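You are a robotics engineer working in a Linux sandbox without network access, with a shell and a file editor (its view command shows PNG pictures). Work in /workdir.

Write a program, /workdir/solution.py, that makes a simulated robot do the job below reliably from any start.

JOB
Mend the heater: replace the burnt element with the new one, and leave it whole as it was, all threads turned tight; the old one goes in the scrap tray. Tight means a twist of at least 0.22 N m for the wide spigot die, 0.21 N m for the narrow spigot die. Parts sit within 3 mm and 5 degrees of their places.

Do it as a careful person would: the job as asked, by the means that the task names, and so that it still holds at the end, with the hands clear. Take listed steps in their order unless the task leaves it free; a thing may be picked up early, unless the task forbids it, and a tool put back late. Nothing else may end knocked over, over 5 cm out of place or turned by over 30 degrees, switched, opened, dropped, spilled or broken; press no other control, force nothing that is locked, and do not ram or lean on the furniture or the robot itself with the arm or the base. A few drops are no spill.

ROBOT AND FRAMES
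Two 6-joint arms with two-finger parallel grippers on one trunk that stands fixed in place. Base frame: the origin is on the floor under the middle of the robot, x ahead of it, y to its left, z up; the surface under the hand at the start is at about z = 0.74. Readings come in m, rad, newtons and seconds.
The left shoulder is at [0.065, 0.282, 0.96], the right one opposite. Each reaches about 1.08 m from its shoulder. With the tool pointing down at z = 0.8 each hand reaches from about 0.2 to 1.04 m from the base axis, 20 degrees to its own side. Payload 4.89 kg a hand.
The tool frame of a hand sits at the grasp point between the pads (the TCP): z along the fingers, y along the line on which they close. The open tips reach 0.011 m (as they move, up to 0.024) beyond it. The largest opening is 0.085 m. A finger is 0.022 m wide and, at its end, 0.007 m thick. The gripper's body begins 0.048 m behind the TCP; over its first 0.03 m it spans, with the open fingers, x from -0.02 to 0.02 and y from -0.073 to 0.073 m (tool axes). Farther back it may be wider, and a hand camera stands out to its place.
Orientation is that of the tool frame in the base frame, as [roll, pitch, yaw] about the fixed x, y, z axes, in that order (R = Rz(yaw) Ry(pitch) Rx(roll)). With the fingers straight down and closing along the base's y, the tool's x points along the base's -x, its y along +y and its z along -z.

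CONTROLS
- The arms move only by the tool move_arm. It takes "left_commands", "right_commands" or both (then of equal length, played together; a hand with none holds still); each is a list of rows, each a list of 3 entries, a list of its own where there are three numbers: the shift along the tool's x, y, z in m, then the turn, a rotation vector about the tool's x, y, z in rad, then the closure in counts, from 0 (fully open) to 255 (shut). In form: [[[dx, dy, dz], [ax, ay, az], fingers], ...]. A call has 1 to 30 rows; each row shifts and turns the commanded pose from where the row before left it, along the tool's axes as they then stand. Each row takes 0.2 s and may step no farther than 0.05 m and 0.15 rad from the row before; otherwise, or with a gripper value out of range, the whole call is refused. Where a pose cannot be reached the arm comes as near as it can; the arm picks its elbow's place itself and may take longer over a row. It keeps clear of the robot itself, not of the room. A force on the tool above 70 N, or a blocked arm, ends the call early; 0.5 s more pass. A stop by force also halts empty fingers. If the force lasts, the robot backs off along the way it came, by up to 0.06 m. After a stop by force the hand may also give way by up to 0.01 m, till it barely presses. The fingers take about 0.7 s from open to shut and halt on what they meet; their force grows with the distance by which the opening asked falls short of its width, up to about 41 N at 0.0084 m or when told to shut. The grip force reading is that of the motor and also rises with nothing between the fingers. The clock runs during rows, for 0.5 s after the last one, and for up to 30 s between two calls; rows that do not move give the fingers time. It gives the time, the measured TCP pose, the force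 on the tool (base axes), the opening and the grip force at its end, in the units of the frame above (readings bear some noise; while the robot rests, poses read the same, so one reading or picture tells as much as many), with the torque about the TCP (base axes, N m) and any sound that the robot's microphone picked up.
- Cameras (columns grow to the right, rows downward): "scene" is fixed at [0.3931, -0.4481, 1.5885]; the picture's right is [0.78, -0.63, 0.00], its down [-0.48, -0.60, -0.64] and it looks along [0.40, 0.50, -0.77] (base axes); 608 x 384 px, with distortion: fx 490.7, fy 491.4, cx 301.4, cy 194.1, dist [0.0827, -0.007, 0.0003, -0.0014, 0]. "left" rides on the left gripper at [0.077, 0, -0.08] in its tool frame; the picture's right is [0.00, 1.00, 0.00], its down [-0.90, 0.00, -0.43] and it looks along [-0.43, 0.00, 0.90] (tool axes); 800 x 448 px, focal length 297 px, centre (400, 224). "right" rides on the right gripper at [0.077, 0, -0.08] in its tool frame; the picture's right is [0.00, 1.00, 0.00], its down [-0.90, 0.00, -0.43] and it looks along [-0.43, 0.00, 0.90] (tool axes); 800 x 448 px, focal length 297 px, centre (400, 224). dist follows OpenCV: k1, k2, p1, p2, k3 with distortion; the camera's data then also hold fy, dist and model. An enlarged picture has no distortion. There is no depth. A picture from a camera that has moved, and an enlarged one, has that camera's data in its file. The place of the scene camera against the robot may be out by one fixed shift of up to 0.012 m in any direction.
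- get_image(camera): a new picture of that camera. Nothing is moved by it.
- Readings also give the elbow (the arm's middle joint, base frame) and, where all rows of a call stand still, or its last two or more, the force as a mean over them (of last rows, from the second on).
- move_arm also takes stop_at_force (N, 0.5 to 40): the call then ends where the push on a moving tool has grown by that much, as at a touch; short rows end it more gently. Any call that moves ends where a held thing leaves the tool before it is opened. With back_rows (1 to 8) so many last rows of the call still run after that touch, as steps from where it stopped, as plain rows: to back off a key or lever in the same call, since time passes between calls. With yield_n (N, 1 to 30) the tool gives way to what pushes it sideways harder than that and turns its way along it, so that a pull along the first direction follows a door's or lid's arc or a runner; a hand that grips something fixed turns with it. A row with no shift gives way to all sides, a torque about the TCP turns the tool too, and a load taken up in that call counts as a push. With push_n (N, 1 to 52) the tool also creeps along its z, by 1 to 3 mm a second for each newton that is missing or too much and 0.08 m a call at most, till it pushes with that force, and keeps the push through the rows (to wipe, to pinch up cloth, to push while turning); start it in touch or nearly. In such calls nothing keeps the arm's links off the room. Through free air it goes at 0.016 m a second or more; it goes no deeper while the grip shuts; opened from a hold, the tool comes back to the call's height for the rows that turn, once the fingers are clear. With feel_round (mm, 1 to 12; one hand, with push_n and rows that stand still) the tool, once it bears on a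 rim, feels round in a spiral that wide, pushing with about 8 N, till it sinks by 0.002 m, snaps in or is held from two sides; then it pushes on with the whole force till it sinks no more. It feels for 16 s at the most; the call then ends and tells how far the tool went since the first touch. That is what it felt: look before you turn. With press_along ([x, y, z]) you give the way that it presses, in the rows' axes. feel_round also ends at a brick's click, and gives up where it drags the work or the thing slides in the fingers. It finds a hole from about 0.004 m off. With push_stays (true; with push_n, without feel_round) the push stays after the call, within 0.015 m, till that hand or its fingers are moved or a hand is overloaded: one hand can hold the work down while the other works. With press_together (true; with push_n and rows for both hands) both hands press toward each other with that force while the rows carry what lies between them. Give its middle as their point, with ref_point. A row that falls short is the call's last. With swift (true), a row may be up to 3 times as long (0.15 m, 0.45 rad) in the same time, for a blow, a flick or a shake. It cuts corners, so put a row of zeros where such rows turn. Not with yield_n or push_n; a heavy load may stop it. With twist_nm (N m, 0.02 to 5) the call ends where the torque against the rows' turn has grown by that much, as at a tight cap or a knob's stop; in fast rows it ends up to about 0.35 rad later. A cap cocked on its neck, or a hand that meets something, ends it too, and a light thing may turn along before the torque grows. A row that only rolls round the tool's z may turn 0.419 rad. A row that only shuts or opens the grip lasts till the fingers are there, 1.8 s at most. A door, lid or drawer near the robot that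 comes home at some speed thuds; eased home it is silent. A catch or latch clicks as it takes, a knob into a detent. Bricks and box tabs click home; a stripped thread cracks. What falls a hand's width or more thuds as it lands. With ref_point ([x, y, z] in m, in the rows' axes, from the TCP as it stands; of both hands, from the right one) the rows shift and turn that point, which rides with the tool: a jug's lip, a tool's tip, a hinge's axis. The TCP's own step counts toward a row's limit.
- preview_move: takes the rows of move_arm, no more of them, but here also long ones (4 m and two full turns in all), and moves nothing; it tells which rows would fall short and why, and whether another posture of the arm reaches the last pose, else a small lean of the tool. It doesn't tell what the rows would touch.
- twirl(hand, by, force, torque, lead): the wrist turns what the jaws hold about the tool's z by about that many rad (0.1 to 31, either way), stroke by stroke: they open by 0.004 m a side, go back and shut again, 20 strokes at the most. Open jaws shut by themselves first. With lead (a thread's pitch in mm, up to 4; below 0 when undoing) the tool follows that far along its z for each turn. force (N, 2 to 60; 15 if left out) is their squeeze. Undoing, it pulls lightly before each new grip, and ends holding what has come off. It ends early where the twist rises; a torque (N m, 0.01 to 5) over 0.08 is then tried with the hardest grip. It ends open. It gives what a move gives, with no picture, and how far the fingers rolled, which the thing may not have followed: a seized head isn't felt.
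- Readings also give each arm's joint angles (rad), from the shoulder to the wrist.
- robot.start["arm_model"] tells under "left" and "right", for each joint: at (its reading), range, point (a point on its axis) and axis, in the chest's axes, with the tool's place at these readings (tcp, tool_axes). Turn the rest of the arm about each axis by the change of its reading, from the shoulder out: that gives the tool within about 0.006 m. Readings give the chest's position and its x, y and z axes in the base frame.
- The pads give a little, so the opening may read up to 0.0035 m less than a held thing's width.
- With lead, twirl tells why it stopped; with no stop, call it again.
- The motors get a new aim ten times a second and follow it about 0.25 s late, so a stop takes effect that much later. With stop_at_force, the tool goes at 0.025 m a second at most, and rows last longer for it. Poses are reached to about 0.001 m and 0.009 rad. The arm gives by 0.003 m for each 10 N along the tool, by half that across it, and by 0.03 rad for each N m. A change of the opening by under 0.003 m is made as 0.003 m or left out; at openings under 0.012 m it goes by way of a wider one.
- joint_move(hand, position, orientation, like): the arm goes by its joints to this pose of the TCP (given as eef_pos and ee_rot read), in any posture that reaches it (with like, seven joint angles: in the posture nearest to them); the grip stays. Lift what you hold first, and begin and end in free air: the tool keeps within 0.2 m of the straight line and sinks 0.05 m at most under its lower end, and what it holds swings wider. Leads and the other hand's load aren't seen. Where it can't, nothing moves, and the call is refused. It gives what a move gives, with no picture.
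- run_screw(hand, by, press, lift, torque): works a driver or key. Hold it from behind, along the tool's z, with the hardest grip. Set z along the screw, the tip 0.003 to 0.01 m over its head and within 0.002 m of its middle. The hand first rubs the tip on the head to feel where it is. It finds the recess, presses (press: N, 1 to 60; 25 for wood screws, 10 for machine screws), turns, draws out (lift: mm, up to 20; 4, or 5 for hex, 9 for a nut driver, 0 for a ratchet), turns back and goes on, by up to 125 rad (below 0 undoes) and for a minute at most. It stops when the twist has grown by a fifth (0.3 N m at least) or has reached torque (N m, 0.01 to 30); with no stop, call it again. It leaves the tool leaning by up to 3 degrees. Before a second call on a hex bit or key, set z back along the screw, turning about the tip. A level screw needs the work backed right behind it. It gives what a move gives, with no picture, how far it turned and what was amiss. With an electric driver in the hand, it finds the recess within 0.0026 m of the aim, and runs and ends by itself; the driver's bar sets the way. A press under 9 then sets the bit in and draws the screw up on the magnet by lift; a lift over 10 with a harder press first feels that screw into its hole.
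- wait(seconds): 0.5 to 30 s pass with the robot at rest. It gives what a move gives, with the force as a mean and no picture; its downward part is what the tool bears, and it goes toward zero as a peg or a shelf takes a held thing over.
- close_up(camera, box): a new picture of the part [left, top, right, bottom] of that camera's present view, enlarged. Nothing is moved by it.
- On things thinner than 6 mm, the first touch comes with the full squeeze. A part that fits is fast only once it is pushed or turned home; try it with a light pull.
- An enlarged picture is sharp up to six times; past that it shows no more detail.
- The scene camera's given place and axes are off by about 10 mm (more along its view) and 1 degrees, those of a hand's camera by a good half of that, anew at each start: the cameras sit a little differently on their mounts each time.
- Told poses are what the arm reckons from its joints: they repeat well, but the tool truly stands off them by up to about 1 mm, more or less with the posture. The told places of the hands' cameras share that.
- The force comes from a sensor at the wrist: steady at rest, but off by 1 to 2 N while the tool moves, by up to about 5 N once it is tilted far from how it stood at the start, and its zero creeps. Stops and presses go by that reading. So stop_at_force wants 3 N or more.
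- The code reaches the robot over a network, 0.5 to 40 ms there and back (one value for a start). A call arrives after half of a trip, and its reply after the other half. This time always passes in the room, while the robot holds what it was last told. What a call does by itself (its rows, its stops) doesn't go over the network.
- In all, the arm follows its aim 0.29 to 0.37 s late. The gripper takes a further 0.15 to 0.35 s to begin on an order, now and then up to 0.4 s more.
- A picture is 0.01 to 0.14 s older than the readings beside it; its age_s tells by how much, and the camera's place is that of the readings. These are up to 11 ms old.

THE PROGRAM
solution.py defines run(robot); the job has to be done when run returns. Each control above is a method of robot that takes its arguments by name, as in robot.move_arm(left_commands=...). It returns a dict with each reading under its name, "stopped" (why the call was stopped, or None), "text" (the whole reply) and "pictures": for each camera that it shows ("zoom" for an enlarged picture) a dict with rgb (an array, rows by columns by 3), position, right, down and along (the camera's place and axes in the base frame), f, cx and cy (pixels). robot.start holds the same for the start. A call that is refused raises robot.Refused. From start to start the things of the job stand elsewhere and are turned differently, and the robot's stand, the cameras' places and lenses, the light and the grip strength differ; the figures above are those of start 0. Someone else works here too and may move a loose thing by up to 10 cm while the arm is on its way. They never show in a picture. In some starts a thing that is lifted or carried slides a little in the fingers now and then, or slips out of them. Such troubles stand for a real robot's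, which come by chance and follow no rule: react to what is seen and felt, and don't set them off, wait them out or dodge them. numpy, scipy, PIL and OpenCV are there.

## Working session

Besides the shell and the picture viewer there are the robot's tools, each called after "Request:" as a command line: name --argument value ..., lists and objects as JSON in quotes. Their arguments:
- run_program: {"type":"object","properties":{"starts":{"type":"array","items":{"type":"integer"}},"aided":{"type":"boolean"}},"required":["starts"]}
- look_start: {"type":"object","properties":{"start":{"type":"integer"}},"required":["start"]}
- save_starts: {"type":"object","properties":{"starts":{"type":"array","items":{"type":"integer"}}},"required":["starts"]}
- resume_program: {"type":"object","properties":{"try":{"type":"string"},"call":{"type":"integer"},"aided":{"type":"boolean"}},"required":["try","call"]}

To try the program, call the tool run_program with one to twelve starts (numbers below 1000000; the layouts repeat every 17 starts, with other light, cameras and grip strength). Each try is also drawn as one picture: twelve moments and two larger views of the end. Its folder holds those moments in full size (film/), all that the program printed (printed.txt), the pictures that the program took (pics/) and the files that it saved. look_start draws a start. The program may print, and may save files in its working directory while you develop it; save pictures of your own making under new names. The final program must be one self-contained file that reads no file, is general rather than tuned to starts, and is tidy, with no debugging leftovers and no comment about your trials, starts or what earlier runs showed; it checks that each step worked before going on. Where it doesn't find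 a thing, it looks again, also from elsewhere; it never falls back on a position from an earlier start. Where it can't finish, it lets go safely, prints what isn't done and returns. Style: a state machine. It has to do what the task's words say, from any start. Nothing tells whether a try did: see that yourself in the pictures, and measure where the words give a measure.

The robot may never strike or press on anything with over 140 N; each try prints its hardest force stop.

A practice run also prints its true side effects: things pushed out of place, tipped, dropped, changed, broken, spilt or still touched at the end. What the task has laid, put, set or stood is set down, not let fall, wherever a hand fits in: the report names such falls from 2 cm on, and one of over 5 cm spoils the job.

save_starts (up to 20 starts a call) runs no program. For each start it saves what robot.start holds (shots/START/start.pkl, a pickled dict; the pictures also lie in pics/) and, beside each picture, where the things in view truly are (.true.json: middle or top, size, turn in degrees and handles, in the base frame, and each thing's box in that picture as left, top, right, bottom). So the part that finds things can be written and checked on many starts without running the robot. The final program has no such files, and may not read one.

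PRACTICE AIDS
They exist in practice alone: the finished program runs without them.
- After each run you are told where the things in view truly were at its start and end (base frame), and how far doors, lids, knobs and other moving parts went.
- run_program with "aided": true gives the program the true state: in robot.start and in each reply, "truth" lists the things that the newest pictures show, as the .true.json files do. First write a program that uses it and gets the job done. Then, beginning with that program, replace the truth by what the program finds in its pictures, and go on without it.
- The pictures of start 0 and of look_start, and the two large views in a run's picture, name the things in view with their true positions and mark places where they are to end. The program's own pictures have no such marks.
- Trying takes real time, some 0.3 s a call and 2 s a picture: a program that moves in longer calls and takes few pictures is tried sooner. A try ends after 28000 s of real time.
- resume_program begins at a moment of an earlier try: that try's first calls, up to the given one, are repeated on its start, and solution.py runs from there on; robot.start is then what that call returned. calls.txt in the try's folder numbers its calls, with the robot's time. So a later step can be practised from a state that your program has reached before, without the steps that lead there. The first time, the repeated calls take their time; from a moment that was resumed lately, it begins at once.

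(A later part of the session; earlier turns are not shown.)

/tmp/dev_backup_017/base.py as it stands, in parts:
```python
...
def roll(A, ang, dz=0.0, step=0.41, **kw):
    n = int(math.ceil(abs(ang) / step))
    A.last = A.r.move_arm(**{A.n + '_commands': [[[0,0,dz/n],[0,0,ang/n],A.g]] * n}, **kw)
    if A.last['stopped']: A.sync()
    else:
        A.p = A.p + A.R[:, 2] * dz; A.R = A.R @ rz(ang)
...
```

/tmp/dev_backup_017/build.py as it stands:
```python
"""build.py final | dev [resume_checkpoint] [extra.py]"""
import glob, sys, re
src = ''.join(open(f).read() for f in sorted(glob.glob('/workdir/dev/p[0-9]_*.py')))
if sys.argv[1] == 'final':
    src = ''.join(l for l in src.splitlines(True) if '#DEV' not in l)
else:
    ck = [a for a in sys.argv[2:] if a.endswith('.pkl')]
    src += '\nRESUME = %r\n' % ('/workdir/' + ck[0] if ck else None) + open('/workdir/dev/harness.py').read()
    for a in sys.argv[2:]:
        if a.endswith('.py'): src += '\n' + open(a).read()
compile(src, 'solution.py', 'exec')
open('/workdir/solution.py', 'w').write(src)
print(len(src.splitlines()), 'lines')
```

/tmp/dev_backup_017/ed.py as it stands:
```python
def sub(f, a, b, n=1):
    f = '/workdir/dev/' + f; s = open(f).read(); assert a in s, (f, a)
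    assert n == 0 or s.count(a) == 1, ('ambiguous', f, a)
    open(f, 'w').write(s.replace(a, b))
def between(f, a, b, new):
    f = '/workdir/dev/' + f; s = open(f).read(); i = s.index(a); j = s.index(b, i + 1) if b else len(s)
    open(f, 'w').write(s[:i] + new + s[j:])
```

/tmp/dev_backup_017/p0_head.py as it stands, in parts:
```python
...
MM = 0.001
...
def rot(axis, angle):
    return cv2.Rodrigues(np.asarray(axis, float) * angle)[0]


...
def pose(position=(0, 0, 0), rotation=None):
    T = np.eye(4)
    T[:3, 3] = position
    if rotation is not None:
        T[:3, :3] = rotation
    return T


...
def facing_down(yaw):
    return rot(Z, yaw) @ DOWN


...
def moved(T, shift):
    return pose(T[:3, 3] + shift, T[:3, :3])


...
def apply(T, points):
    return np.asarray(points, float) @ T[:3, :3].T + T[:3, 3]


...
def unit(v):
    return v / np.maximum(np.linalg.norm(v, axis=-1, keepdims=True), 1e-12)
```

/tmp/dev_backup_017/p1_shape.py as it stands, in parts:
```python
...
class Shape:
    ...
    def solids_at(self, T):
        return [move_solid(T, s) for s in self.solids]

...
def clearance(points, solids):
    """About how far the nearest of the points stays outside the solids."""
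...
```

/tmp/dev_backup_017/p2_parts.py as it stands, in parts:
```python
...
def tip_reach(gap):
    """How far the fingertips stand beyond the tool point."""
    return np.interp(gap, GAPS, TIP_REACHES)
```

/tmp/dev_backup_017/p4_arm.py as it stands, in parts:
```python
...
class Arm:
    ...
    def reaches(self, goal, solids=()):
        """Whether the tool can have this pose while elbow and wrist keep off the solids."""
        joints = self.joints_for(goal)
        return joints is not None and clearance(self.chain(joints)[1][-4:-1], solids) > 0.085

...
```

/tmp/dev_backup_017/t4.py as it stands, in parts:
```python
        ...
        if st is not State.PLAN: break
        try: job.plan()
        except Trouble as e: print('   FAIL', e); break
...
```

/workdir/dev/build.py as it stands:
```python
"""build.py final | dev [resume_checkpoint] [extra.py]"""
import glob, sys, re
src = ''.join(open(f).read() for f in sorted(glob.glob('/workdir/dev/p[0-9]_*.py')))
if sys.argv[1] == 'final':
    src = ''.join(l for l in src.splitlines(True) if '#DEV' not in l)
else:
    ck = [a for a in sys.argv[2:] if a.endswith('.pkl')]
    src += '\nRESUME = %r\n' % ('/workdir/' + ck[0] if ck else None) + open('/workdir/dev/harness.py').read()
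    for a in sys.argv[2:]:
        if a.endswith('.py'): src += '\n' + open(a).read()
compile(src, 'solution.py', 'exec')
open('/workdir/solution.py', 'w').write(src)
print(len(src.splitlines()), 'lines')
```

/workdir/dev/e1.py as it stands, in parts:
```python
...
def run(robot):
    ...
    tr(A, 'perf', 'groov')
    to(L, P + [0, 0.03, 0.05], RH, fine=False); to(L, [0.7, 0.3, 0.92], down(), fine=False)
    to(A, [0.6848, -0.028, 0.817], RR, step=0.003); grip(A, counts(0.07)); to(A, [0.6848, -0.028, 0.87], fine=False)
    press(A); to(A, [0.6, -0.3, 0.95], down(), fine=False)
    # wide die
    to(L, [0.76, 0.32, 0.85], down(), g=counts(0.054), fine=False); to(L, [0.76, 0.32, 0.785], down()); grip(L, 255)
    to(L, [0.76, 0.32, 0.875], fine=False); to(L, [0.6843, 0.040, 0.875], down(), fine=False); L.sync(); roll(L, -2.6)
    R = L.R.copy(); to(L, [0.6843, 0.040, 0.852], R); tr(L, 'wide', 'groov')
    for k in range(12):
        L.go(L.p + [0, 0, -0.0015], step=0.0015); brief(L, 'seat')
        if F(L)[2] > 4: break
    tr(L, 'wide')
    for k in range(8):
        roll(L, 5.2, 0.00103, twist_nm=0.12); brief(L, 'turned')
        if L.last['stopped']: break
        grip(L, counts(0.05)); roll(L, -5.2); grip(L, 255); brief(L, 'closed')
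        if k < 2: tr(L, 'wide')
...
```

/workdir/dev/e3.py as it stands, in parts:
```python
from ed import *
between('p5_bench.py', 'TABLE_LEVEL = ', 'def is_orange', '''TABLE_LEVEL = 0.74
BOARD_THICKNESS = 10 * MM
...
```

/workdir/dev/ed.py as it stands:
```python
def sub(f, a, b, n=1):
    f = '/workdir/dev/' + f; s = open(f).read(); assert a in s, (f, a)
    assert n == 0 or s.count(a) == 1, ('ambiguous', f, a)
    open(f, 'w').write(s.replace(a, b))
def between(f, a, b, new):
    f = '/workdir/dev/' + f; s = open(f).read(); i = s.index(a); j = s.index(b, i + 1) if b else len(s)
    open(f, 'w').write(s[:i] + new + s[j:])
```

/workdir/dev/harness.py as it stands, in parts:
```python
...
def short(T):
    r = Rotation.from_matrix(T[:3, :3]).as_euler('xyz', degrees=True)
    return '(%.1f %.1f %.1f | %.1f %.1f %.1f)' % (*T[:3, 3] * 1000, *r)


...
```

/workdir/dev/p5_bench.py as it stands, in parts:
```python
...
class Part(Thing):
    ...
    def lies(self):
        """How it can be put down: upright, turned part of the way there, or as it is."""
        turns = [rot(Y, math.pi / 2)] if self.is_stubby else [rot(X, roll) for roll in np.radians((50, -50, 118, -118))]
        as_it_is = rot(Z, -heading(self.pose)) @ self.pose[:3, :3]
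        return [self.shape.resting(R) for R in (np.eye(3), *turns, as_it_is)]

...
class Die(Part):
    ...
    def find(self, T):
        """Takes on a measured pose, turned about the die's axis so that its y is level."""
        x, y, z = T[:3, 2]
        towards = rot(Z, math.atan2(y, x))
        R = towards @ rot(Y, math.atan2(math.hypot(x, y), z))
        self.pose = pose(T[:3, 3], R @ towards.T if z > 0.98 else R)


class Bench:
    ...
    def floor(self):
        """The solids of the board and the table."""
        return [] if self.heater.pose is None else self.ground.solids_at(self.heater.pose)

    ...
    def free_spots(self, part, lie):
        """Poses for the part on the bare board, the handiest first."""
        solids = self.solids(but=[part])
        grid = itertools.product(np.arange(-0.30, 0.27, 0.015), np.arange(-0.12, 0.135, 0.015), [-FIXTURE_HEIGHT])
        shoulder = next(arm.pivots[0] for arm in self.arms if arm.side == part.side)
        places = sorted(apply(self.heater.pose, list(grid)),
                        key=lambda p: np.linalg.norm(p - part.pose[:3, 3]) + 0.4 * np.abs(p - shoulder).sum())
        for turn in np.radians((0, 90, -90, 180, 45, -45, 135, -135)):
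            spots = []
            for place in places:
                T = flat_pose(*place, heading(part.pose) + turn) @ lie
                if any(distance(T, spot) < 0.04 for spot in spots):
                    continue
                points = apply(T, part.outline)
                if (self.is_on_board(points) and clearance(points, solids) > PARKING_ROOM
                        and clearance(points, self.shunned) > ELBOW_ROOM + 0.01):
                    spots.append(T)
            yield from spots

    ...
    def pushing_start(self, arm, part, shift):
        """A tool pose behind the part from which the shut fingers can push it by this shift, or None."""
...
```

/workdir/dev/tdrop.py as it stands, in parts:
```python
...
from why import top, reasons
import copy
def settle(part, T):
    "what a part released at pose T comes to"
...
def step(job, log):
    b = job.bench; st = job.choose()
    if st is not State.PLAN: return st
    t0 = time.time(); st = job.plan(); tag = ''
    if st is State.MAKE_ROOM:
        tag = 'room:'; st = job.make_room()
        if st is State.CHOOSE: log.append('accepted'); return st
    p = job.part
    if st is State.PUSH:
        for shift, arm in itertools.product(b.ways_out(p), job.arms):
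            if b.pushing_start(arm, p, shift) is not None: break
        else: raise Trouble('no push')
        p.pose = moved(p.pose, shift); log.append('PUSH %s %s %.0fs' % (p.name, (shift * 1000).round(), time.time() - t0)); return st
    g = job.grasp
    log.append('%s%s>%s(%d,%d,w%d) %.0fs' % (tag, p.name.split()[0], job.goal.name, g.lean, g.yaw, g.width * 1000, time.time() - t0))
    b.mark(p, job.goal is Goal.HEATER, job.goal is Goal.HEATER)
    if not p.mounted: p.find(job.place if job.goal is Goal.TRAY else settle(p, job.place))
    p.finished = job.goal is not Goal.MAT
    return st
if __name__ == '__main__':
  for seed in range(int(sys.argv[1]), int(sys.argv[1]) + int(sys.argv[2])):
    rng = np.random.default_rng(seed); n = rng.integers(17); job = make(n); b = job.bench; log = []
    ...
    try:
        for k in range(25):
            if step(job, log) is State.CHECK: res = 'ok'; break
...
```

```bash
cd /workdir/dev; python3 - <<'E'
from ed import *
sub('p5_bench.py', '''        """Takes on a measured pose, turned about the die's axis so that its y is level."""''', '''        """Takes on a measured pose, turned about the die's axis so that its y is level, and square if it stands."""''')
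sub('p5_bench.py', "R @ towards.T if z > 0.98 else R)", "R @ towards.T if z > 0.98 else R @ towards if z < -0.98 else R)")
sub('p5_bench.py', '''        """Poses for the part on the bare board, the handiest first."""
''', '''        """Poses for the part on the bare board, the handiest first. One that stays awkward is turned, for a change."""
''')
sub('p5_bench.py', '''        for turn in np.radians((0, 90, -90, 180, 45, -45, 135, -135)):
            spots = []''', '''        stays_awkward = lie[2, 2] < 0.9 and lie[2, :3] @ part.pose[2, :3] > 0.9
        for turn in np.radians(np.roll((0, 90, -90, 180, 45, -45, 135, -135), -stays_awkward.astype(int))):
            spots = []''')
E
python3 - <<'E'
import cv2, numpy as np
ims=[cv2.imread('/workdir/pics/drop%d.png'%s)[:,520:] for s in (2,7,1008,1009,1012)]
cv2.imwrite('/workdir/pics/why.png', np.hstack([i[:,90:430] for i in ims]))
E
```

```text
(no output)
```

View /workdir/pics/why.png

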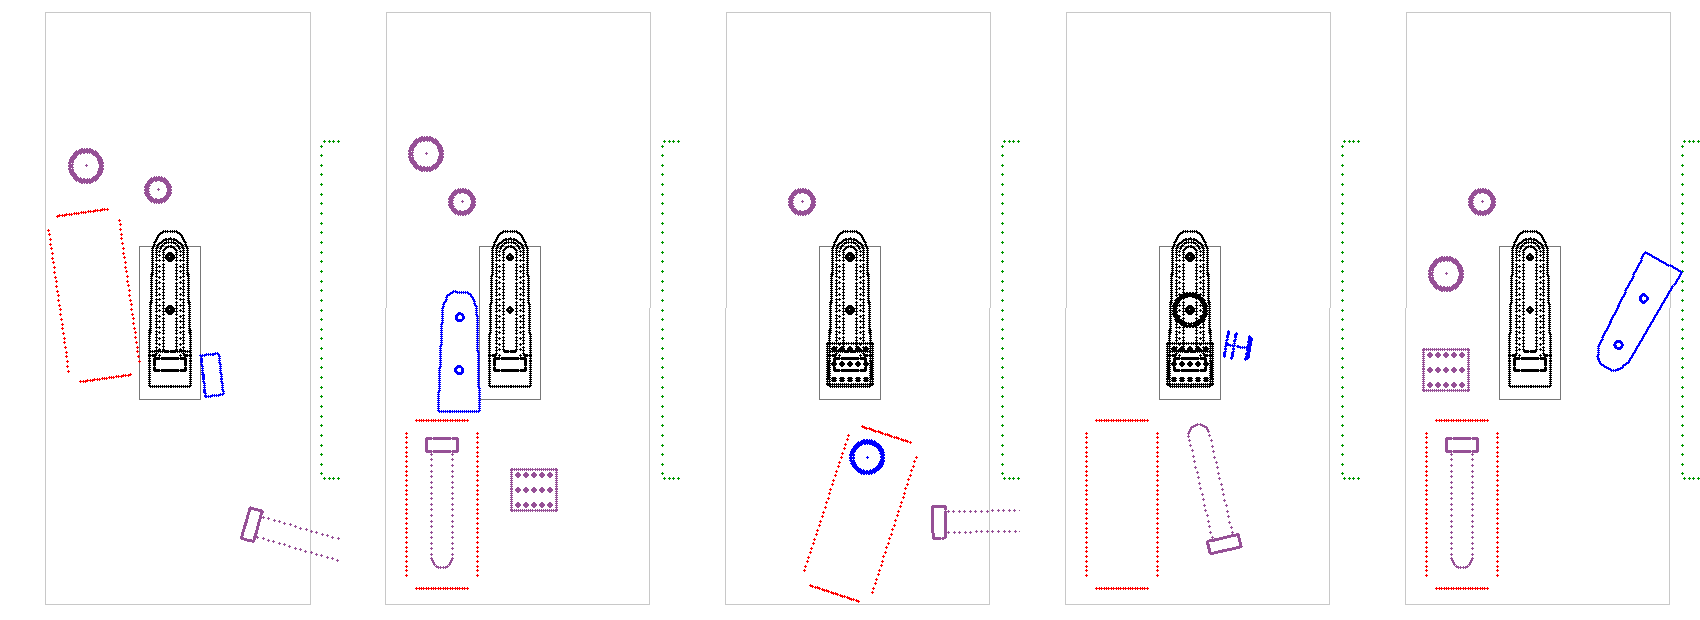

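```bash
cd /workdir/dev; python3 - <<'E'
from ed import *
between('p5_bench.py', "    def pushing_start", "def slides_in_fingers", '''    def pushing_start(self, arm, part, shift):
        """A tool pose behind the part from which the shut fingers can push it by this shift, or None."""
        hand, way, solids = arm.body(0).points, unit(shift), self.solids(but=[part]) + self.floor()
        points, body = apply(part.pose, part.outline), part.shape.solids_at(part.pose)
        middle, level = points.mean(0), points[:, 2].min() + 3.5 * MM
        back = unit((arm.pivots[0] - middle) * (1, 1, 0))
        for lean, aside, turn in itertools.product((0, 0.45), (0, 10 * MM, -10 * MM), np.radians((0, 180, 90, -90))):
            R = rot(np.cross(Z, back), lean) @ facing_down(math.atan2(way[1], way[0]) + turn)
            tool = pose(middle + np.cross(Z, way) * aside - R[:, 2] * tip_reach(0), R)
            tool = moved(tool, Z * (level - apply(tool, hand)[:, 2].min()))
            run_up = (moved(tool, -way * gap) for gap in np.arange(0.13, 0, -2 * MM))
            tool = next((T for T in run_up if clearance(apply(T, hand), body) < 5 * MM), tool)
            stops = [moved(tool, shift * s) for s in np.linspace(0, 1.1, 6)] + [moved(tool, Z * 0.04)]
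            if (all(clearance(apply(T, hand), solids) > 2 * MM for T in stops)
                    and all(arm.reaches(T, self.floor()) for T in stops)):
                return tool
        return None


''')
E
sed -i 's/for seed in range(int(sys.argv\[1\]), int(sys.argv\[1\]) + int(sys.argv\[2\])):/for seed in eval(sys.argv[1]):/' tdrop.py
export OMP_NUM_THREADS=1 OPENBLAS_NUM_THREADS=1; (timeout 570 python3 tdrop.py "[2,3,4,7,*range(15,60)]" > /tmp/d1.txt 2>&1 & timeout 570 python3 tdrop.py "[1004,1007,1008,1009,1010,1011,1012,1016,*range(1017,1060)]" > /tmp/d2.txt 2>&1; wait); cat /tmp/d1.txt /tmp/d2.txt | wc -l;  cat /tmp/d1.txt /tmp/d2.txt | grep -e room -e PUSH -e FAIL -e LOOP -e Error -e ' [1-9][0-9]s' -e Traceback | sed "s/'//g" | cut -c1-250
```

```text
86
2 FAIL no push L14 heat shield (-80.1 -63.8 -2.2 | -90.0 0.0 6.2) []
4 LOOP L12 narrow die (-70.1 63.8 0.0 | 180.0 0.0 -5.2) [narrow>MAT(150,0,w30) 3s, narrow>MAT(120,135,w30) 5s, narrow>MAT(120,90,w30) 10s, narrow>MAT(120,90,w30) 11s, narrow>MAT(120,90,w30) 11s, narrow>MAT(120,90,w30) 12s, narrow>MAT(120,90,w30) 12s]
7 FAIL no push L16 flat plate (-75.1 63.5 -30.0 | 0.0 0.0 -0.4) [room:heat>MAT(0,0,w56) 5s, room:wide>MAT(0,0,w40) 5s]
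26 ok L14 burnt element (59.5 -44.0 -10.2 | 90.0 0.0 -4.1) [room:flat>MAT(0,180,w48) 4s, room:narrow>MAT(0,0,w30) 4s, PUSH burnt element [60. -4.  0.] 4s, burnt>MAT(90,180,w22) 2s]
32 ok L14 wide die (-41.3 64.9 -9.1 | 90.0 0.0 -139.6) [wide>MAT(90,-45,w30) 3s, wide>MAT(60,0,w40) 13s, wide>MAT(30,0,w40) 1s]
33 ok L14 burnt element (-65.5 61.2 -10.2 | -90.0 0.0 13.2) [PUSH burnt element [ -2. -60.   0.] 4s, burnt>TRAY(30,90,w16) 0s]
38 ok L4 burnt element (-64.1 -72.1 -10.2 | -90.0 0.0 10.9) [PUSH burnt element [ 2. 30.  0.] 13s, burnt>MAT(90,180,w22) 2s]
39 ok L16 new element (62.4 -43.4 -10.2 | 90.0 0.0 10.1) [PUSH new element [ 74. -51.   0.] 3s, new>MAT(90,180,w22) 1s]
40 LOOP L9 heat shield (-83.6 73.4 -7.5 | 180.0 0.0 11.9) [heat>MAT(150,-90,w52) 2s, heat>MAT(120,90,w52) 3s, heat>MAT(120,90,w52) 3s, heat>MAT(120,90,w52) 3s, heat>MAT(120,90,w52) 3s, heat>MAT(120,90,w52) 3s, heat>MAT(120,90,w52) 4s]
1008 FAIL no push L6 wide die (-184.0 -21.5 0.0 | 180.0 0.0 -2.6) [room:new>MAT(0,0,w40) 4s]
1009 FAIL no push L12 narrow die (-43.0 -44.9 -14.1 | 90.0 0.0 -9.9) []
1010 ok L11 narrow die (-130.4 1.2 0.0 | 180.0 0.0 1.1) [narrow>MAT(120,90,w30) 4s, narrow>MAT(120,-45,w30) 13s, narrow>MAT(120,0,w30) 4s, narrow>MAT(30,0,w30) 1s]
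1012 ok L12 flat plate (14.4 -142.1 -30.0 | 0.0 0.0 151.6) [burnt>TRAY(0,180,w40) 0s, new>HEATER(0,180,w40) 0s, PUSH flat plate [-14. -58.   0.] 16s, flat>MAT(30,0,w48) 6s]
1031 ok L15 flat plate (-66.5 -69.1 -30.0 | 0.0 0.0 2.4) [PUSH flat plate [20. 88.  0.] 10s, flat>HEATER(0,180,w48) 0s]
1055 ok L7 heat shield (-23.8 -70.1 -4.1 | 5.5 90.0 0.0) [heat>MAT(90,90,w22) 2s, heat>MAT(60,0,w56) 11s, heat>MAT(30,0,w56) 1s]
```

```bash
cd /workdir/dev; python3 - <<'E'
from ed import *
sub('p5_bench.py', '''        turns = [rot(Y, math.pi / 2)] if self.is_stubby else [rot(X, roll) for roll in np.radians((50, -50, 118, -118))]
''', '''        axes, angles = ((Y, X), (90, -90)) if self.is_stubby else ((X,), (50, -50, 118, -118))
        turns = [rot(axis, angle) for axis in axes for angle in np.radians(angles)]
''')
sub('p5_bench.py', "lie[2, :3] @ part.pose[2, :3] > 0.9", "abs(lie[2, 2] - part.pose[2, 2]) < 0.3")
sub('tdrop.py', "time.time() - t0))\n    b.mark", "time.time() - t0) + short(job.place) * VERB)\n    b.mark")
sub('tdrop.py', "import copy", "import copy\nVERB = len(sys.argv) > 2")
sub('tdrop.py', "range(25)", "range(12)")
E
export OMP_NUM_THREADS=1 OPENBLAS_NUM_THREADS=1; (timeout 570 python3 tdrop.py "[4]" v > /tmp/d1.txt 2>&1 & timeout 570 python3 tdrop.py "[40,1010,1016,1011]" v > /tmp/d2.txt 2>&1; wait); cat /tmp/d1.txt /tmp/d2.txt | sed "s/'//g"
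```

```text
/workdir/dev/tdrop.py:48: UserWarning: Gimbal lock detected. Setting third angle to zero since it is not possible to uniquely determine all angles.
  if step(job, log) is State.CHECK: res = ok; break
4 ok L12 narrow die (-70.1 63.8 0.0 | 180.0 0.0 -5.2) [narrow>MAT(150,0,w30) 4s(779.0 85.0 765.9 | 90.0 -90.0 0.0), narrow>MAT(30,0,w30) 1s(779.0 -35.0 750.0 | 0.0 0.0 -90.0)]
40 ok L9 heat shield (-83.6 73.4 -7.5 | 180.0 0.0 11.9) [heat>MAT(150,-90,w52) 9s(814.0 -140.0 777.8 | -90.0 0.0 11.9), heat>MAT(60,-90,w52) 9s(814.0 -155.0 777.8 | 90.0 0.0 -141.5), heat>MAT(60,90,w52) 1s(829.0 -215.0 750.0 | 0.0 0.0 38.5)]
1010 ok L11 narrow die (-130.4 1.2 0.0 | 180.0 0.0 1.1) [narrow>MAT(120,90,w30) 4s(644.0 -100.0 765.9 | -90.0 0.0 0.0), narrow>MAT(60,180,w30) 1s(629.0 5.0 750.0 | 0.0 0.0 90.0)]
1016 ok L10 heat shield (10.7 -48.6 -2.2 | 90.0 0.0 7.7) [heat>MAT(90,90,w52) 2s(679.0 -20.0 777.8 | 90.0 0.0 -172.3), heat>MAT(30,-90,w52) 0s(679.0 -20.0 750.0 | 0.0 0.0 -172.3)]
1011 ok L4 heat shield (44.1 -50.0 -2.2 | 90.0 0.0 9.4) [heat>MAT(90,90,w52) 2s(629.0 -5.0 777.8 | 90.0 0.0 -170.6), heat>MAT(30,-90,w52) 0s(764.0 -140.0 750.0 | 0.0 0.0 -170.6)]
```

```bash
cd /workdir/dev; export OMP_NUM_THREADS=1 OPENBLAS_NUM_THREADS=1; sed -i 's/        try: job.plan()/        try: assert job.plan() is not State.MAKE_ROOM/' t4.py; (python3 t4.py 0 1 2 3 4 5 6 7 8 > /tmp/p1.txt 2>&1 & python3 t4.py 9 10 11 12 13 14 15 16 > /tmp/p2.txt 2>&1; wait); cat /tmp/p1.txt /tmp/p2.txt | grep -v "lean 0 " | cut -c1-130; cat /tmp/p1.txt /tmp/p2.txt | grep -c "lean 0"; python3 build.py dev
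```

```text
start 0 (784.0 40.0 780.0 | 0.0 0.0 90.0) init 0.1
start 1 (684.0 40.0 780.0 | 0.0 0.0 90.0) init 0.1
start 2 (634.0 40.0 780.0 | 0.0 0.0 90.0) init 0.1
start 3 (684.0 40.0 780.0 | 0.0 0.0 90.0) init 0.1
start 4 (734.0 40.0 780.0 | 0.0 0.0 90.0) init 0.1
start 5 (734.0 40.0 780.0 | 0.0 0.0 90.0) init 0.1
start 6 (684.0 40.0 780.0 | 0.0 0.0 90.0) init 0.1
start 7 (684.0 40.0 780.0 | 0.0 0.0 90.0) init 0.1
start 8 (784.0 40.0 780.0 | 0.0 0.0 90.0) init 0.1
start 9 (784.0 40.0 780.0 | 0.0 0.0 90.0) init 0.1
start 10 (784.0 40.0 780.0 | 0.0 0.0 90.0) init 0.1
start 11 (734.0 -10.0 780.0 | 0.0 0.0 90.0) init 0.1
start 12 (884.0 40.0 780.0 | 0.0 0.0 90.0) init 0.1
start 13 (684.0 -60.0 780.0 | 0.0 0.0 90.0) init 0.1
start 14 (734.0 40.0 780.0 | 0.0 0.0 90.0) init 0.1
start 15 (634.0 -10.0 780.0 | 0.0 0.0 90.0) init 0.1
start 16 (684.0 -60.0 780.0 | 0.0 0.0 90.0) init 0.1
170
2131 lines
```

Request:
run_program --starts '[100,101,102,103,104,105,106,107,108,109,110,111]'

```text
start 100: the program ran to its end; ended at 827 s after 559 calls; force stops 0; side effects: none; picture: runs/018_start100/film.png
truly, at the start (base frame, m): element middle [0.701, -0.263, 0.76], turned 78.0 degrees; flat plate half middle [0.634, 0.013, 0.799], turned -90.0 degrees; perforated heat shield middle [0.634, -0.078, 0.799], turned -90.0 degrees; wide spigot die middle [0.634, -0.01, 0.819], turned -90.0 degrees; narrow spigot die middle [0.634, 0.056, 0.819], turned -90.0 degrees; burnt element middle [0.634, -0.003, 0.796], turned -90.0 degrees; scrap top [0.549, -0.253, 0.754], turned -90.0 degrees; grooved plate half middle [0.634, -0.009, 0.797], turned -90.0 degrees; scrap tray middle [0.549, -0.253, 0.762], turned -90.0 degrees; rework kit board middle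 [0.644, -0.008, 0.765], turned -90.0 degrees; rework kit leaflet middle [0.914, -0.008, 0.873], turned -90.0 degrees
truly, at the end (base frame, m): element middle [0.634, -0.003, 0.796], turned -91.0 degrees; flat plate half middle [0.634, 0.014, 0.799], turned -91.0 degrees; perforated heat shield middle [0.633, -0.078, 0.799], turned -91.0 degrees; wide spigot die middle [0.634, -0.01, 0.819], turned 175.0 degrees; narrow spigot die middle [0.635, 0.056, 0.819], turned 176.0 degrees; burnt element middle [0.551, -0.252, 0.764], turned -90.0 degrees; scrap top [0.549, -0.253, 0.754], turned -90.0 degrees; scrap tray middle [0.549, -0.253, 0.762], turned -90.0 degrees; bolt tub middle [0.624, 0.694, 0.755], turned -90.0 degrees; grooved plate half middle [0.634, -0.009, 0.797], turned -91.0 degrees
[559] The heater is mended.
[559] done: calls 559 sim 826.8 real 1633

start 101: the program ran to its end; ended at 858 s after 555 calls; force stops 0; side effects: none; picture: runs/018_start101/film.png
truly, at the start (base frame, m): element middle [0.727, -0.271, 0.76], turned -110.0 degrees; flat plate half middle [0.684, -0.037, 0.799], turned -90.0 degrees; perforated heat shield middle [0.684, -0.128, 0.799], turned -90.0 degrees; wide spigot die middle [0.684, -0.06, 0.819], turned -90.0 degrees; narrow spigot die middle [0.684, 0.006, 0.819], turned -90.0 degrees; scrap top [0.599, -0.303, 0.754], turned -90.0 degrees; grooved plate half middle [0.684, -0.059, 0.797], turned -90.0 degrees; scrap tray middle [0.599, -0.303, 0.762], turned -90.0 degrees; rework kit board middle [0.694, -0.058, 0.765], turned -90.0 degrees
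truly, at the end (base frame, m): element middle [0.684, -0.052, 0.796], turned -91.0 degrees; flat plate half middle [0.684, -0.036, 0.799], turned -90.0 degrees; perforated heat shield middle [0.683, -0.128, 0.799], turned -91.0 degrees; wide spigot die middle [0.684, -0.06, 0.819], turned 176.0 degrees; narrow spigot die middle [0.685, 0.006, 0.819], turned 176.0 degrees; burnt element middle [0.599, -0.303, 0.764], turned -90.0 degrees; scrap top [0.599, -0.303, 0.754], turned -90.0 degrees; scrap tray middle [0.599, -0.303, 0.762], turned -90.0 degrees; grooved plate half middle [0.684, -0.059, 0.797], turned -91.0 degrees; bolt tub middle [0.674, 0.644, 0.755], turned -90.0 degrees; rework kit board middle [0.694, -0.058, 0.765], turned -90.0 degrees
[555] The heater is mended.
[555] done: calls 555 sim 858.0 real 1661

start 102: the program ran to its end; ended at 885 s after 562 calls; force stops 0; side effects: none; picture: runs/018_start102/film.png
truly, at the start (base frame, m): element middle [0.848, -0.273, 0.76], turned 107.0 degrees; flat plate half middle [0.784, 0.063, 0.799], turned -90.0 degrees; perforated heat shield middle [0.784, -0.028, 0.799], turned -90.0 degrees; wide spigot die middle [0.784, 0.04, 0.819], turned -90.0 degrees; narrow spigot die middle [0.784, 0.106, 0.819], turned -90.0 degrees; scrap top [0.699, -0.203, 0.754], turned -90.0 degrees; scrap tray middle [0.699, -0.203, 0.762], turned -90.0 degrees; grooved plate half middle [0.784, 0.041, 0.797], turned -90.0 degrees
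truly, at the end (base frame, m): element middle [0.784, 0.048, 0.796], turned -91.0 degrees; flat plate half middle [0.784, 0.063, 0.799], turned -91.0 degrees; perforated heat shield middle [0.783, -0.028, 0.799], turned -91.0 degrees; wide spigot die middle [0.784, 0.04, 0.819], turned 175.0 degrees; narrow spigot die middle [0.785, 0.106, 0.819], turned 176.0 degrees; burnt element middle [0.7, -0.202, 0.764], turned -90.0 degrees; scrap top [0.699, -0.203, 0.754], turned -90.0 degrees; scrap tray middle [0.699, -0.203, 0.762], turned -90.0 degrees
[562] The heater is mended.
[562] done: calls 562 sim 885.3 real 1749

start 103: the program ran to its end; ended at 853 s after 554 calls; force stops 0; side effects: none; picture: runs/018_start103/film.png
truly, at the start (base frame, m): element middle [0.747, -0.241, 0.76], turned 87.0 degrees; flat plate half middle [0.684, 0.063, 0.799], turned -90.0 degrees; perforated heat shield middle [0.684, -0.028, 0.799], turned -90.0 degrees; wide spigot die middle [0.684, 0.04, 0.819], turned -90.0 degrees; narrow spigot die middle [0.684, 0.106, 0.819], turned -90.0 degrees; burnt element middle [0.684, 0.048, 0.796], turned -90.0 degrees; scrap top [0.599, -0.203, 0.754], turned -90.0 degrees; grooved plate half middle [0.684, 0.041, 0.797], turned -90.0 degrees; scrap tray middle [0.599, -0.203, 0.762], turned -90.0 degrees; rework kit board middle [0.694, 0.042, 0.765], turned -90.0 degrees
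truly, at the end (base frame, m): element middle [0.683, 0.048, 0.796], turned -91.0 degrees; flat plate half middle [0.684, 0.063, 0.799], turned -91.0 degrees; perforated heat shield middle [0.682, -0.028, 0.799], turned -91.0 degrees; wide spigot die middle [0.683, 0.04, 0.819], turned 180.0 degrees; narrow spigot die middle [0.685, 0.106, 0.819], turned 176.0 degrees; burnt element middle [0.6, -0.202, 0.764], turned -90.0 degrees; scrap top [0.599, -0.203, 0.754], turned -90.0 degrees; scrap tray middle [0.599, -0.203, 0.762], turned -90.0 degrees; grooved plate half middle [0.684, 0.041, 0.797], turned -91.0 degrees
[554] The heater is mended.
[554] done: calls 554 sim 852.5 real 1661

start 104: the program ran to its end; ended at 861 s after 558 calls; force stops 0; side effects: none; picture: runs/018_start104/film.png
truly, at the start (base frame, m): element middle [0.84, -0.266, 0.757], turned 126.0 degrees; flat plate half middle [0.634, 0.063, 0.799], turned -90.0 degrees; perforated heat shield middle [0.634, -0.028, 0.799], turned -90.0 degrees; wide spigot die middle [0.634, 0.04, 0.819], turned -90.0 degrees; narrow spigot die middle [0.634, 0.106, 0.819], turned -90.0 degrees; burnt element middle [0.634, 0.047, 0.796], turned -90.0 degrees; scrap top [0.549, -0.203, 0.754], turned -90.0 degrees; scrap tray middle [0.549, -0.203, 0.762], turned -90.0 degrees; grooved plate half middle [0.634, 0.041, 0.797], turned -90.0 degrees; rework kit board middle [0.644, 0.042, 0.765], turned -90.0 degrees
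truly, at the end (base frame, m): element middle [0.633, 0.048, 0.796], turned -91.0 degrees; flat plate half middle [0.633, 0.063, 0.799], turned -90.0 degrees; perforated heat shield middle [0.633, -0.028, 0.799], turned -90.0 degrees; wide spigot die middle [0.634, 0.04, 0.819], turned 176.0 degrees; narrow spigot die middle [0.634, 0.106, 0.819], turned 176.0 degrees; burnt element middle [0.551, -0.202, 0.764], turned -90.0 degrees; scrap top [0.549, -0.203, 0.754], turned -90.0 degrees; scrap tray middle [0.549, -0.203, 0.762], turned -90.0 degrees; grooved plate half middle [0.634, 0.041, 0.797], turned -91.0 degrees; rework kit board middle [0.644, 0.042, 0.765], turned -90.0 degrees
[558] The heater is mended.
[558] done: calls 558 sim 860.6 real 1677

start 105: the program ran to its end; ended at 880 s after 595 calls; force stops 0; side effects: none; picture: runs/018_start105/film.png
truly, at the start (base frame, m): element middle [0.794, -0.267, 0.76], turned 70.0 degrees; flat plate half middle [0.684, 0.063, 0.799], turned -90.0 degrees; perforated heat shield middle [0.684, -0.028, 0.799], turned -90.0 degrees; wide spigot die middle [0.684, 0.04, 0.819], turned -90.0 degrees; narrow spigot die middle [0.684, 0.106, 0.819], turned -90.0 degrees; scrap top [0.599, -0.203, 0.754], turned -90.0 degrees; scrap tray middle [0.599, -0.203, 0.762], turned -90.0 degrees; grooved plate half middle [0.684, 0.041, 0.797], turned -90.0 degrees; rework kit board middle [0.694, 0.042, 0.765], turned -90.0 degrees
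truly, at the end (base frame, m): element middle [0.684, 0.047, 0.796], turned -91.0 degrees; flat plate half middle [0.684, 0.063, 0.799], turned -91.0 degrees; perforated heat shield middle [0.682, -0.028, 0.799], turned -90.0 degrees; wide spigot die middle [0.684, 0.04, 0.819], turned 177.0 degrees; narrow spigot die middle [0.685, 0.106, 0.819], turned 178.0 degrees; burnt element middle [0.599, -0.201, 0.764], turned -90.0 degrees; scrap top [0.599, -0.203, 0.754], turned -90.0 degrees; scrap tray middle [0.599, -0.203, 0.762], turned -90.0 degrees; grooved plate half middle [0.684, 0.041, 0.797], turned -91.0 degrees
[306] SEAT: the new element has slipped out of the fingers
[595] The heater is mended.
[595] done: calls 595 sim 880.0 real 1728

start 106: the program ran to its end; ended at 847 s after 551 calls; force stops 0; side effects: none; picture: runs/018_start106/film.png
truly, at the start (base frame, m): element middle [0.882, -0.26, 0.76], turned 36.0 degrees; flat plate half middle [0.734, 0.063, 0.799], turned -90.0 degrees; perforated heat shield middle [0.734, -0.028, 0.799], turned -90.0 degrees; wide spigot die middle [0.734, 0.04, 0.819], turned -90.0 degrees; narrow spigot die middle [0.734, 0.106, 0.819], turned -90.0 degrees; burnt element middle [0.734, 0.047, 0.796], turned -90.0 degrees; scrap top [0.649, -0.203, 0.754], turned -90.0 degrees; scrap tray middle [0.649, -0.203, 0.762], turned -90.0 degrees; grooved plate half middle [0.734, 0.041, 0.797], turned -90.0 degrees; rework kit board middle [0.744, 0.042, 0.765], turned -90.0 degrees
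truly, at the end (base frame, m): element middle [0.734, 0.047, 0.796], turned -91.0 degrees; flat plate half middle [0.734, 0.064, 0.799], turned -91.0 degrees; perforated heat shield middle [0.732, -0.028, 0.799], turned -91.0 degrees; wide spigot die middle [0.734, 0.04, 0.819], turned 177.0 degrees; narrow spigot die middle [0.735, 0.106, 0.819], turned 177.0 degrees; burnt element middle [0.649, -0.202, 0.764], turned -90.0 degrees; scrap top [0.649, -0.203, 0.754], turned -90.0 degrees; scrap tray middle [0.649, -0.203, 0.762], turned -90.0 degrees
[551] The heater is mended.
[551] done: calls 551 sim 846.9 real 1653

start 107: the program ran to its end; ended at 832 s after 570 calls; force stops 0; side effects: none; picture: runs/018_start107/film.png
truly, at the start (base frame, m): element middle [0.77, -0.255, 0.76], turned 62.0 degrees; flat plate half middle [0.734, 0.063, 0.799], turned -90.0 degrees; perforated heat shield middle [0.734, -0.028, 0.799], turned -90.0 degrees; wide spigot die middle [0.734, 0.04, 0.819], turned -90.0 degrees; narrow spigot die middle [0.734, 0.106, 0.819], turned -90.0 degrees; burnt element middle [0.734, 0.047, 0.796], turned -90.0 degrees; scrap top [0.649, -0.203, 0.754], turned -90.0 degrees; scrap tray middle [0.649, -0.203, 0.762], turned -90.0 degrees; grooved plate half middle [0.734, 0.041, 0.797], turned -90.0 degrees; rework kit board middle [0.744, 0.042, 0.765], turned -90.0 degrees
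truly, at the end (base frame, m): element middle [0.734, 0.048, 0.796], turned -91.0 degrees; flat plate half middle [0.734, 0.062, 0.799], turned -91.0 degrees; perforated heat shield middle [0.732, -0.028, 0.799], turned -91.0 degrees; wide spigot die middle [0.734, 0.04, 0.819], turned 178.0 degrees; narrow spigot die middle [0.735, 0.106, 0.819], turned 178.0 degrees; burnt element middle [0.65, -0.202, 0.764], turned -90.0 degrees; scrap top [0.649, -0.203, 0.754], turned -90.0 degrees; scrap tray middle [0.649, -0.203, 0.762], turned -90.0 degrees
[570] The heater is mended.
[570] done: calls 570 sim 832.3 real 1670

start 108: the program ran to its end; ended at 4563 s after 2105 calls; force stops 0; side effects: none; picture: runs/018_start108/film.png
truly, at the start (base frame, m): element middle [0.87, -0.224, 0.76], turned -179.0 degrees; flat plate half middle [0.684, 0.063, 0.799], turned -90.0 degrees; perforated heat shield middle [0.684, -0.028, 0.799], turned -90.0 degrees; wide spigot die middle [0.684, 0.04, 0.819], turned -90.0 degrees; narrow spigot die middle [0.684, 0.106, 0.819], turned -90.0 degrees; burnt element middle [0.684, 0.047, 0.796], turned -90.0 degrees; scrap top [0.697, -0.215, 0.754], turned -108.0 degrees; scrap tray middle [0.697, -0.215, 0.762], turned -108.0 degrees; grooved plate half middle [0.684, 0.041, 0.797], turned -90.0 degrees; rework kit board middle [0.694, 0.042, 0.765], turned -90.0 degrees
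truly, at the end (base frame, m): element middle [0.87, -0.224, 0.76], turned -179.0 degrees; flat plate half middle [0.685, 0.063, 0.799], turned -90.0 degrees; perforated heat shield middle [0.685, -0.028, 0.799], turned -90.0 degrees; wide spigot die middle [0.605, 0.06, 0.765], turned -134.0 degrees; narrow spigot die middle [0.623, 0.176, 0.765], turned -173.0 degrees; burnt element middle [0.684, 0.047, 0.796], turned -90.0 degrees; scrap top [0.697, -0.215, 0.754], turned -108.0 degrees; scrap tray middle [0.697, -0.215, 0.762], turned -108.0 degrees; grooved plate half middle [0.684, 0.041, 0.797], turned -90.0 degrees
[161] SET_DOWN: the left hand was stopped on its way
[2105] Not done: burnt element, new element, flat plate, heat shield, wide die, narrow die
[2105] done: calls 2105 sim 4562.9 real 6803

start 109: the program ran to its end; ended at 945 s after 606 calls; force stops 0; side effects: none; picture: runs/018_start109/film.png
truly, at the start (base frame, m): element middle [0.787, -0.269, 0.76], turned 53.0 degrees; flat plate half middle [0.684, 0.063, 0.799], turned -90.0 degrees; perforated heat shield middle [0.684, -0.028, 0.799], turned -90.0 degrees; wide spigot die middle [0.684, 0.04, 0.819], turned -90.0 degrees; narrow spigot die middle [0.684, 0.106, 0.819], turned -90.0 degrees; burnt element middle [0.684, 0.047, 0.796], turned -90.0 degrees; scrap top [0.599, -0.203, 0.754], turned -90.0 degrees; scrap tray middle [0.599, -0.203, 0.762], turned -90.0 degrees; grooved plate half middle [0.684, 0.041, 0.797], turned -90.0 degrees; rework kit board middle [0.694, 0.042, 0.765], turned -90.0 degrees
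truly, at the end (base frame, m): element middle [0.684, 0.047, 0.796], turned -91.0 degrees; flat plate half middle [0.683, 0.064, 0.799], turned -90.0 degrees; perforated heat shield middle [0.682, -0.028, 0.799], turned -90.0 degrees; wide spigot die middle [0.684, 0.04, 0.819], turned 177.0 degrees; narrow spigot die middle [0.685, 0.106, 0.819], turned 176.0 degrees; burnt element middle [0.6, -0.203, 0.764], turned -90.0 degrees; scrap top [0.599, -0.203, 0.754], turned -90.0 degrees; scrap tray middle [0.599, -0.203, 0.762], turned -90.0 degrees; grooved plate half middle [0.684, 0.041, 0.797], turned -91.0 degrees
[352] SEAT: the flat plate does not go onto its seat
[606] The heater is mended.
[606] done: calls 606 sim 945.2 real 2004

start 110: the program ran to its end; ended at 855 s after 562 calls; force stops 0; side effects: none; picture: runs/018_start110/film.png
truly, at the start (base frame, m): element middle [0.869, -0.188, 0.76], turned -115.0 degrees; flat plate half middle [0.784, 0.063, 0.799], turned -90.0 degrees; perforated heat shield middle [0.784, -0.028, 0.799], turned -90.0 degrees; wide spigot die middle [0.784, 0.04, 0.819], turned -90.0 degrees; narrow spigot die middle [0.784, 0.106, 0.819], turned -90.0 degrees; scrap top [0.699, -0.203, 0.754], turned -90.0 degrees; scrap tray middle [0.699, -0.203, 0.762], turned -90.0 degrees; grooved plate half middle [0.784, 0.041, 0.797], turned -90.0 degrees; rework kit board middle [0.794, 0.042, 0.765], turned -90.0 degrees
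truly, at the end (base frame, m): element middle [0.784, 0.047, 0.796], turned -91.0 degrees; flat plate half middle [0.784, 0.063, 0.799], turned -91.0 degrees; perforated heat shield middle [0.782, -0.028, 0.799], turned -92.0 degrees; wide spigot die middle [0.784, 0.04, 0.819], turned 175.0 degrees; narrow spigot die middle [0.785, 0.106, 0.819], turned -180.0 degrees; burnt element middle [0.7, -0.202, 0.764], turned -90.0 degrees; scrap top [0.699, -0.203, 0.754], turned -90.0 degrees; scrap tray middle [0.699, -0.203, 0.762], turned -90.0 degrees
[562] The heater is mended.
[562] done: calls 562 sim 854.8 real 1711

start 111: the program ran to its end; ended at 839 s after 568 calls; force stops 0; side effects: none; picture: runs/018_start111/film.png
truly, at the start (base frame, m): element middle [0.856, -0.203, 0.76], turned -17.0 degrees; flat plate half middle [0.784, 0.063, 0.799], turned -90.0 degrees; perforated heat shield middle [0.784, -0.028, 0.799], turned -90.0 degrees; wide spigot die middle [0.784, 0.04, 0.819], turned -90.0 degrees; narrow spigot die middle [0.784, 0.106, 0.819], turned -90.0 degrees; scrap top [0.699, -0.203, 0.754], turned -90.0 degrees; scrap tray middle [0.699, -0.203, 0.762], turned -90.0 degrees; grooved plate half middle [0.784, 0.041, 0.797], turned -90.0 degrees
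truly, at the end (base frame, m): element middle [0.783, 0.048, 0.796], turned -91.0 degrees; flat plate half middle [0.784, 0.064, 0.799], turned -91.0 degrees; perforated heat shield middle [0.782, -0.028, 0.799], turned -91.0 degrees; wide spigot die middle [0.783, 0.04, 0.819], turned 177.0 degrees; narrow spigot die middle [0.785, 0.106, 0.819], turned 177.0 degrees; burnt element middle [0.699, -0.202, 0.764], turned -90.0 degrees; scrap top [0.699, -0.203, 0.754], turned -90.0 degrees; scrap tray middle [0.699, -0.203, 0.762], turned -90.0 degrees
[568] The heater is mended.
[568] done: calls 568 sim 839.1 real 1614
```

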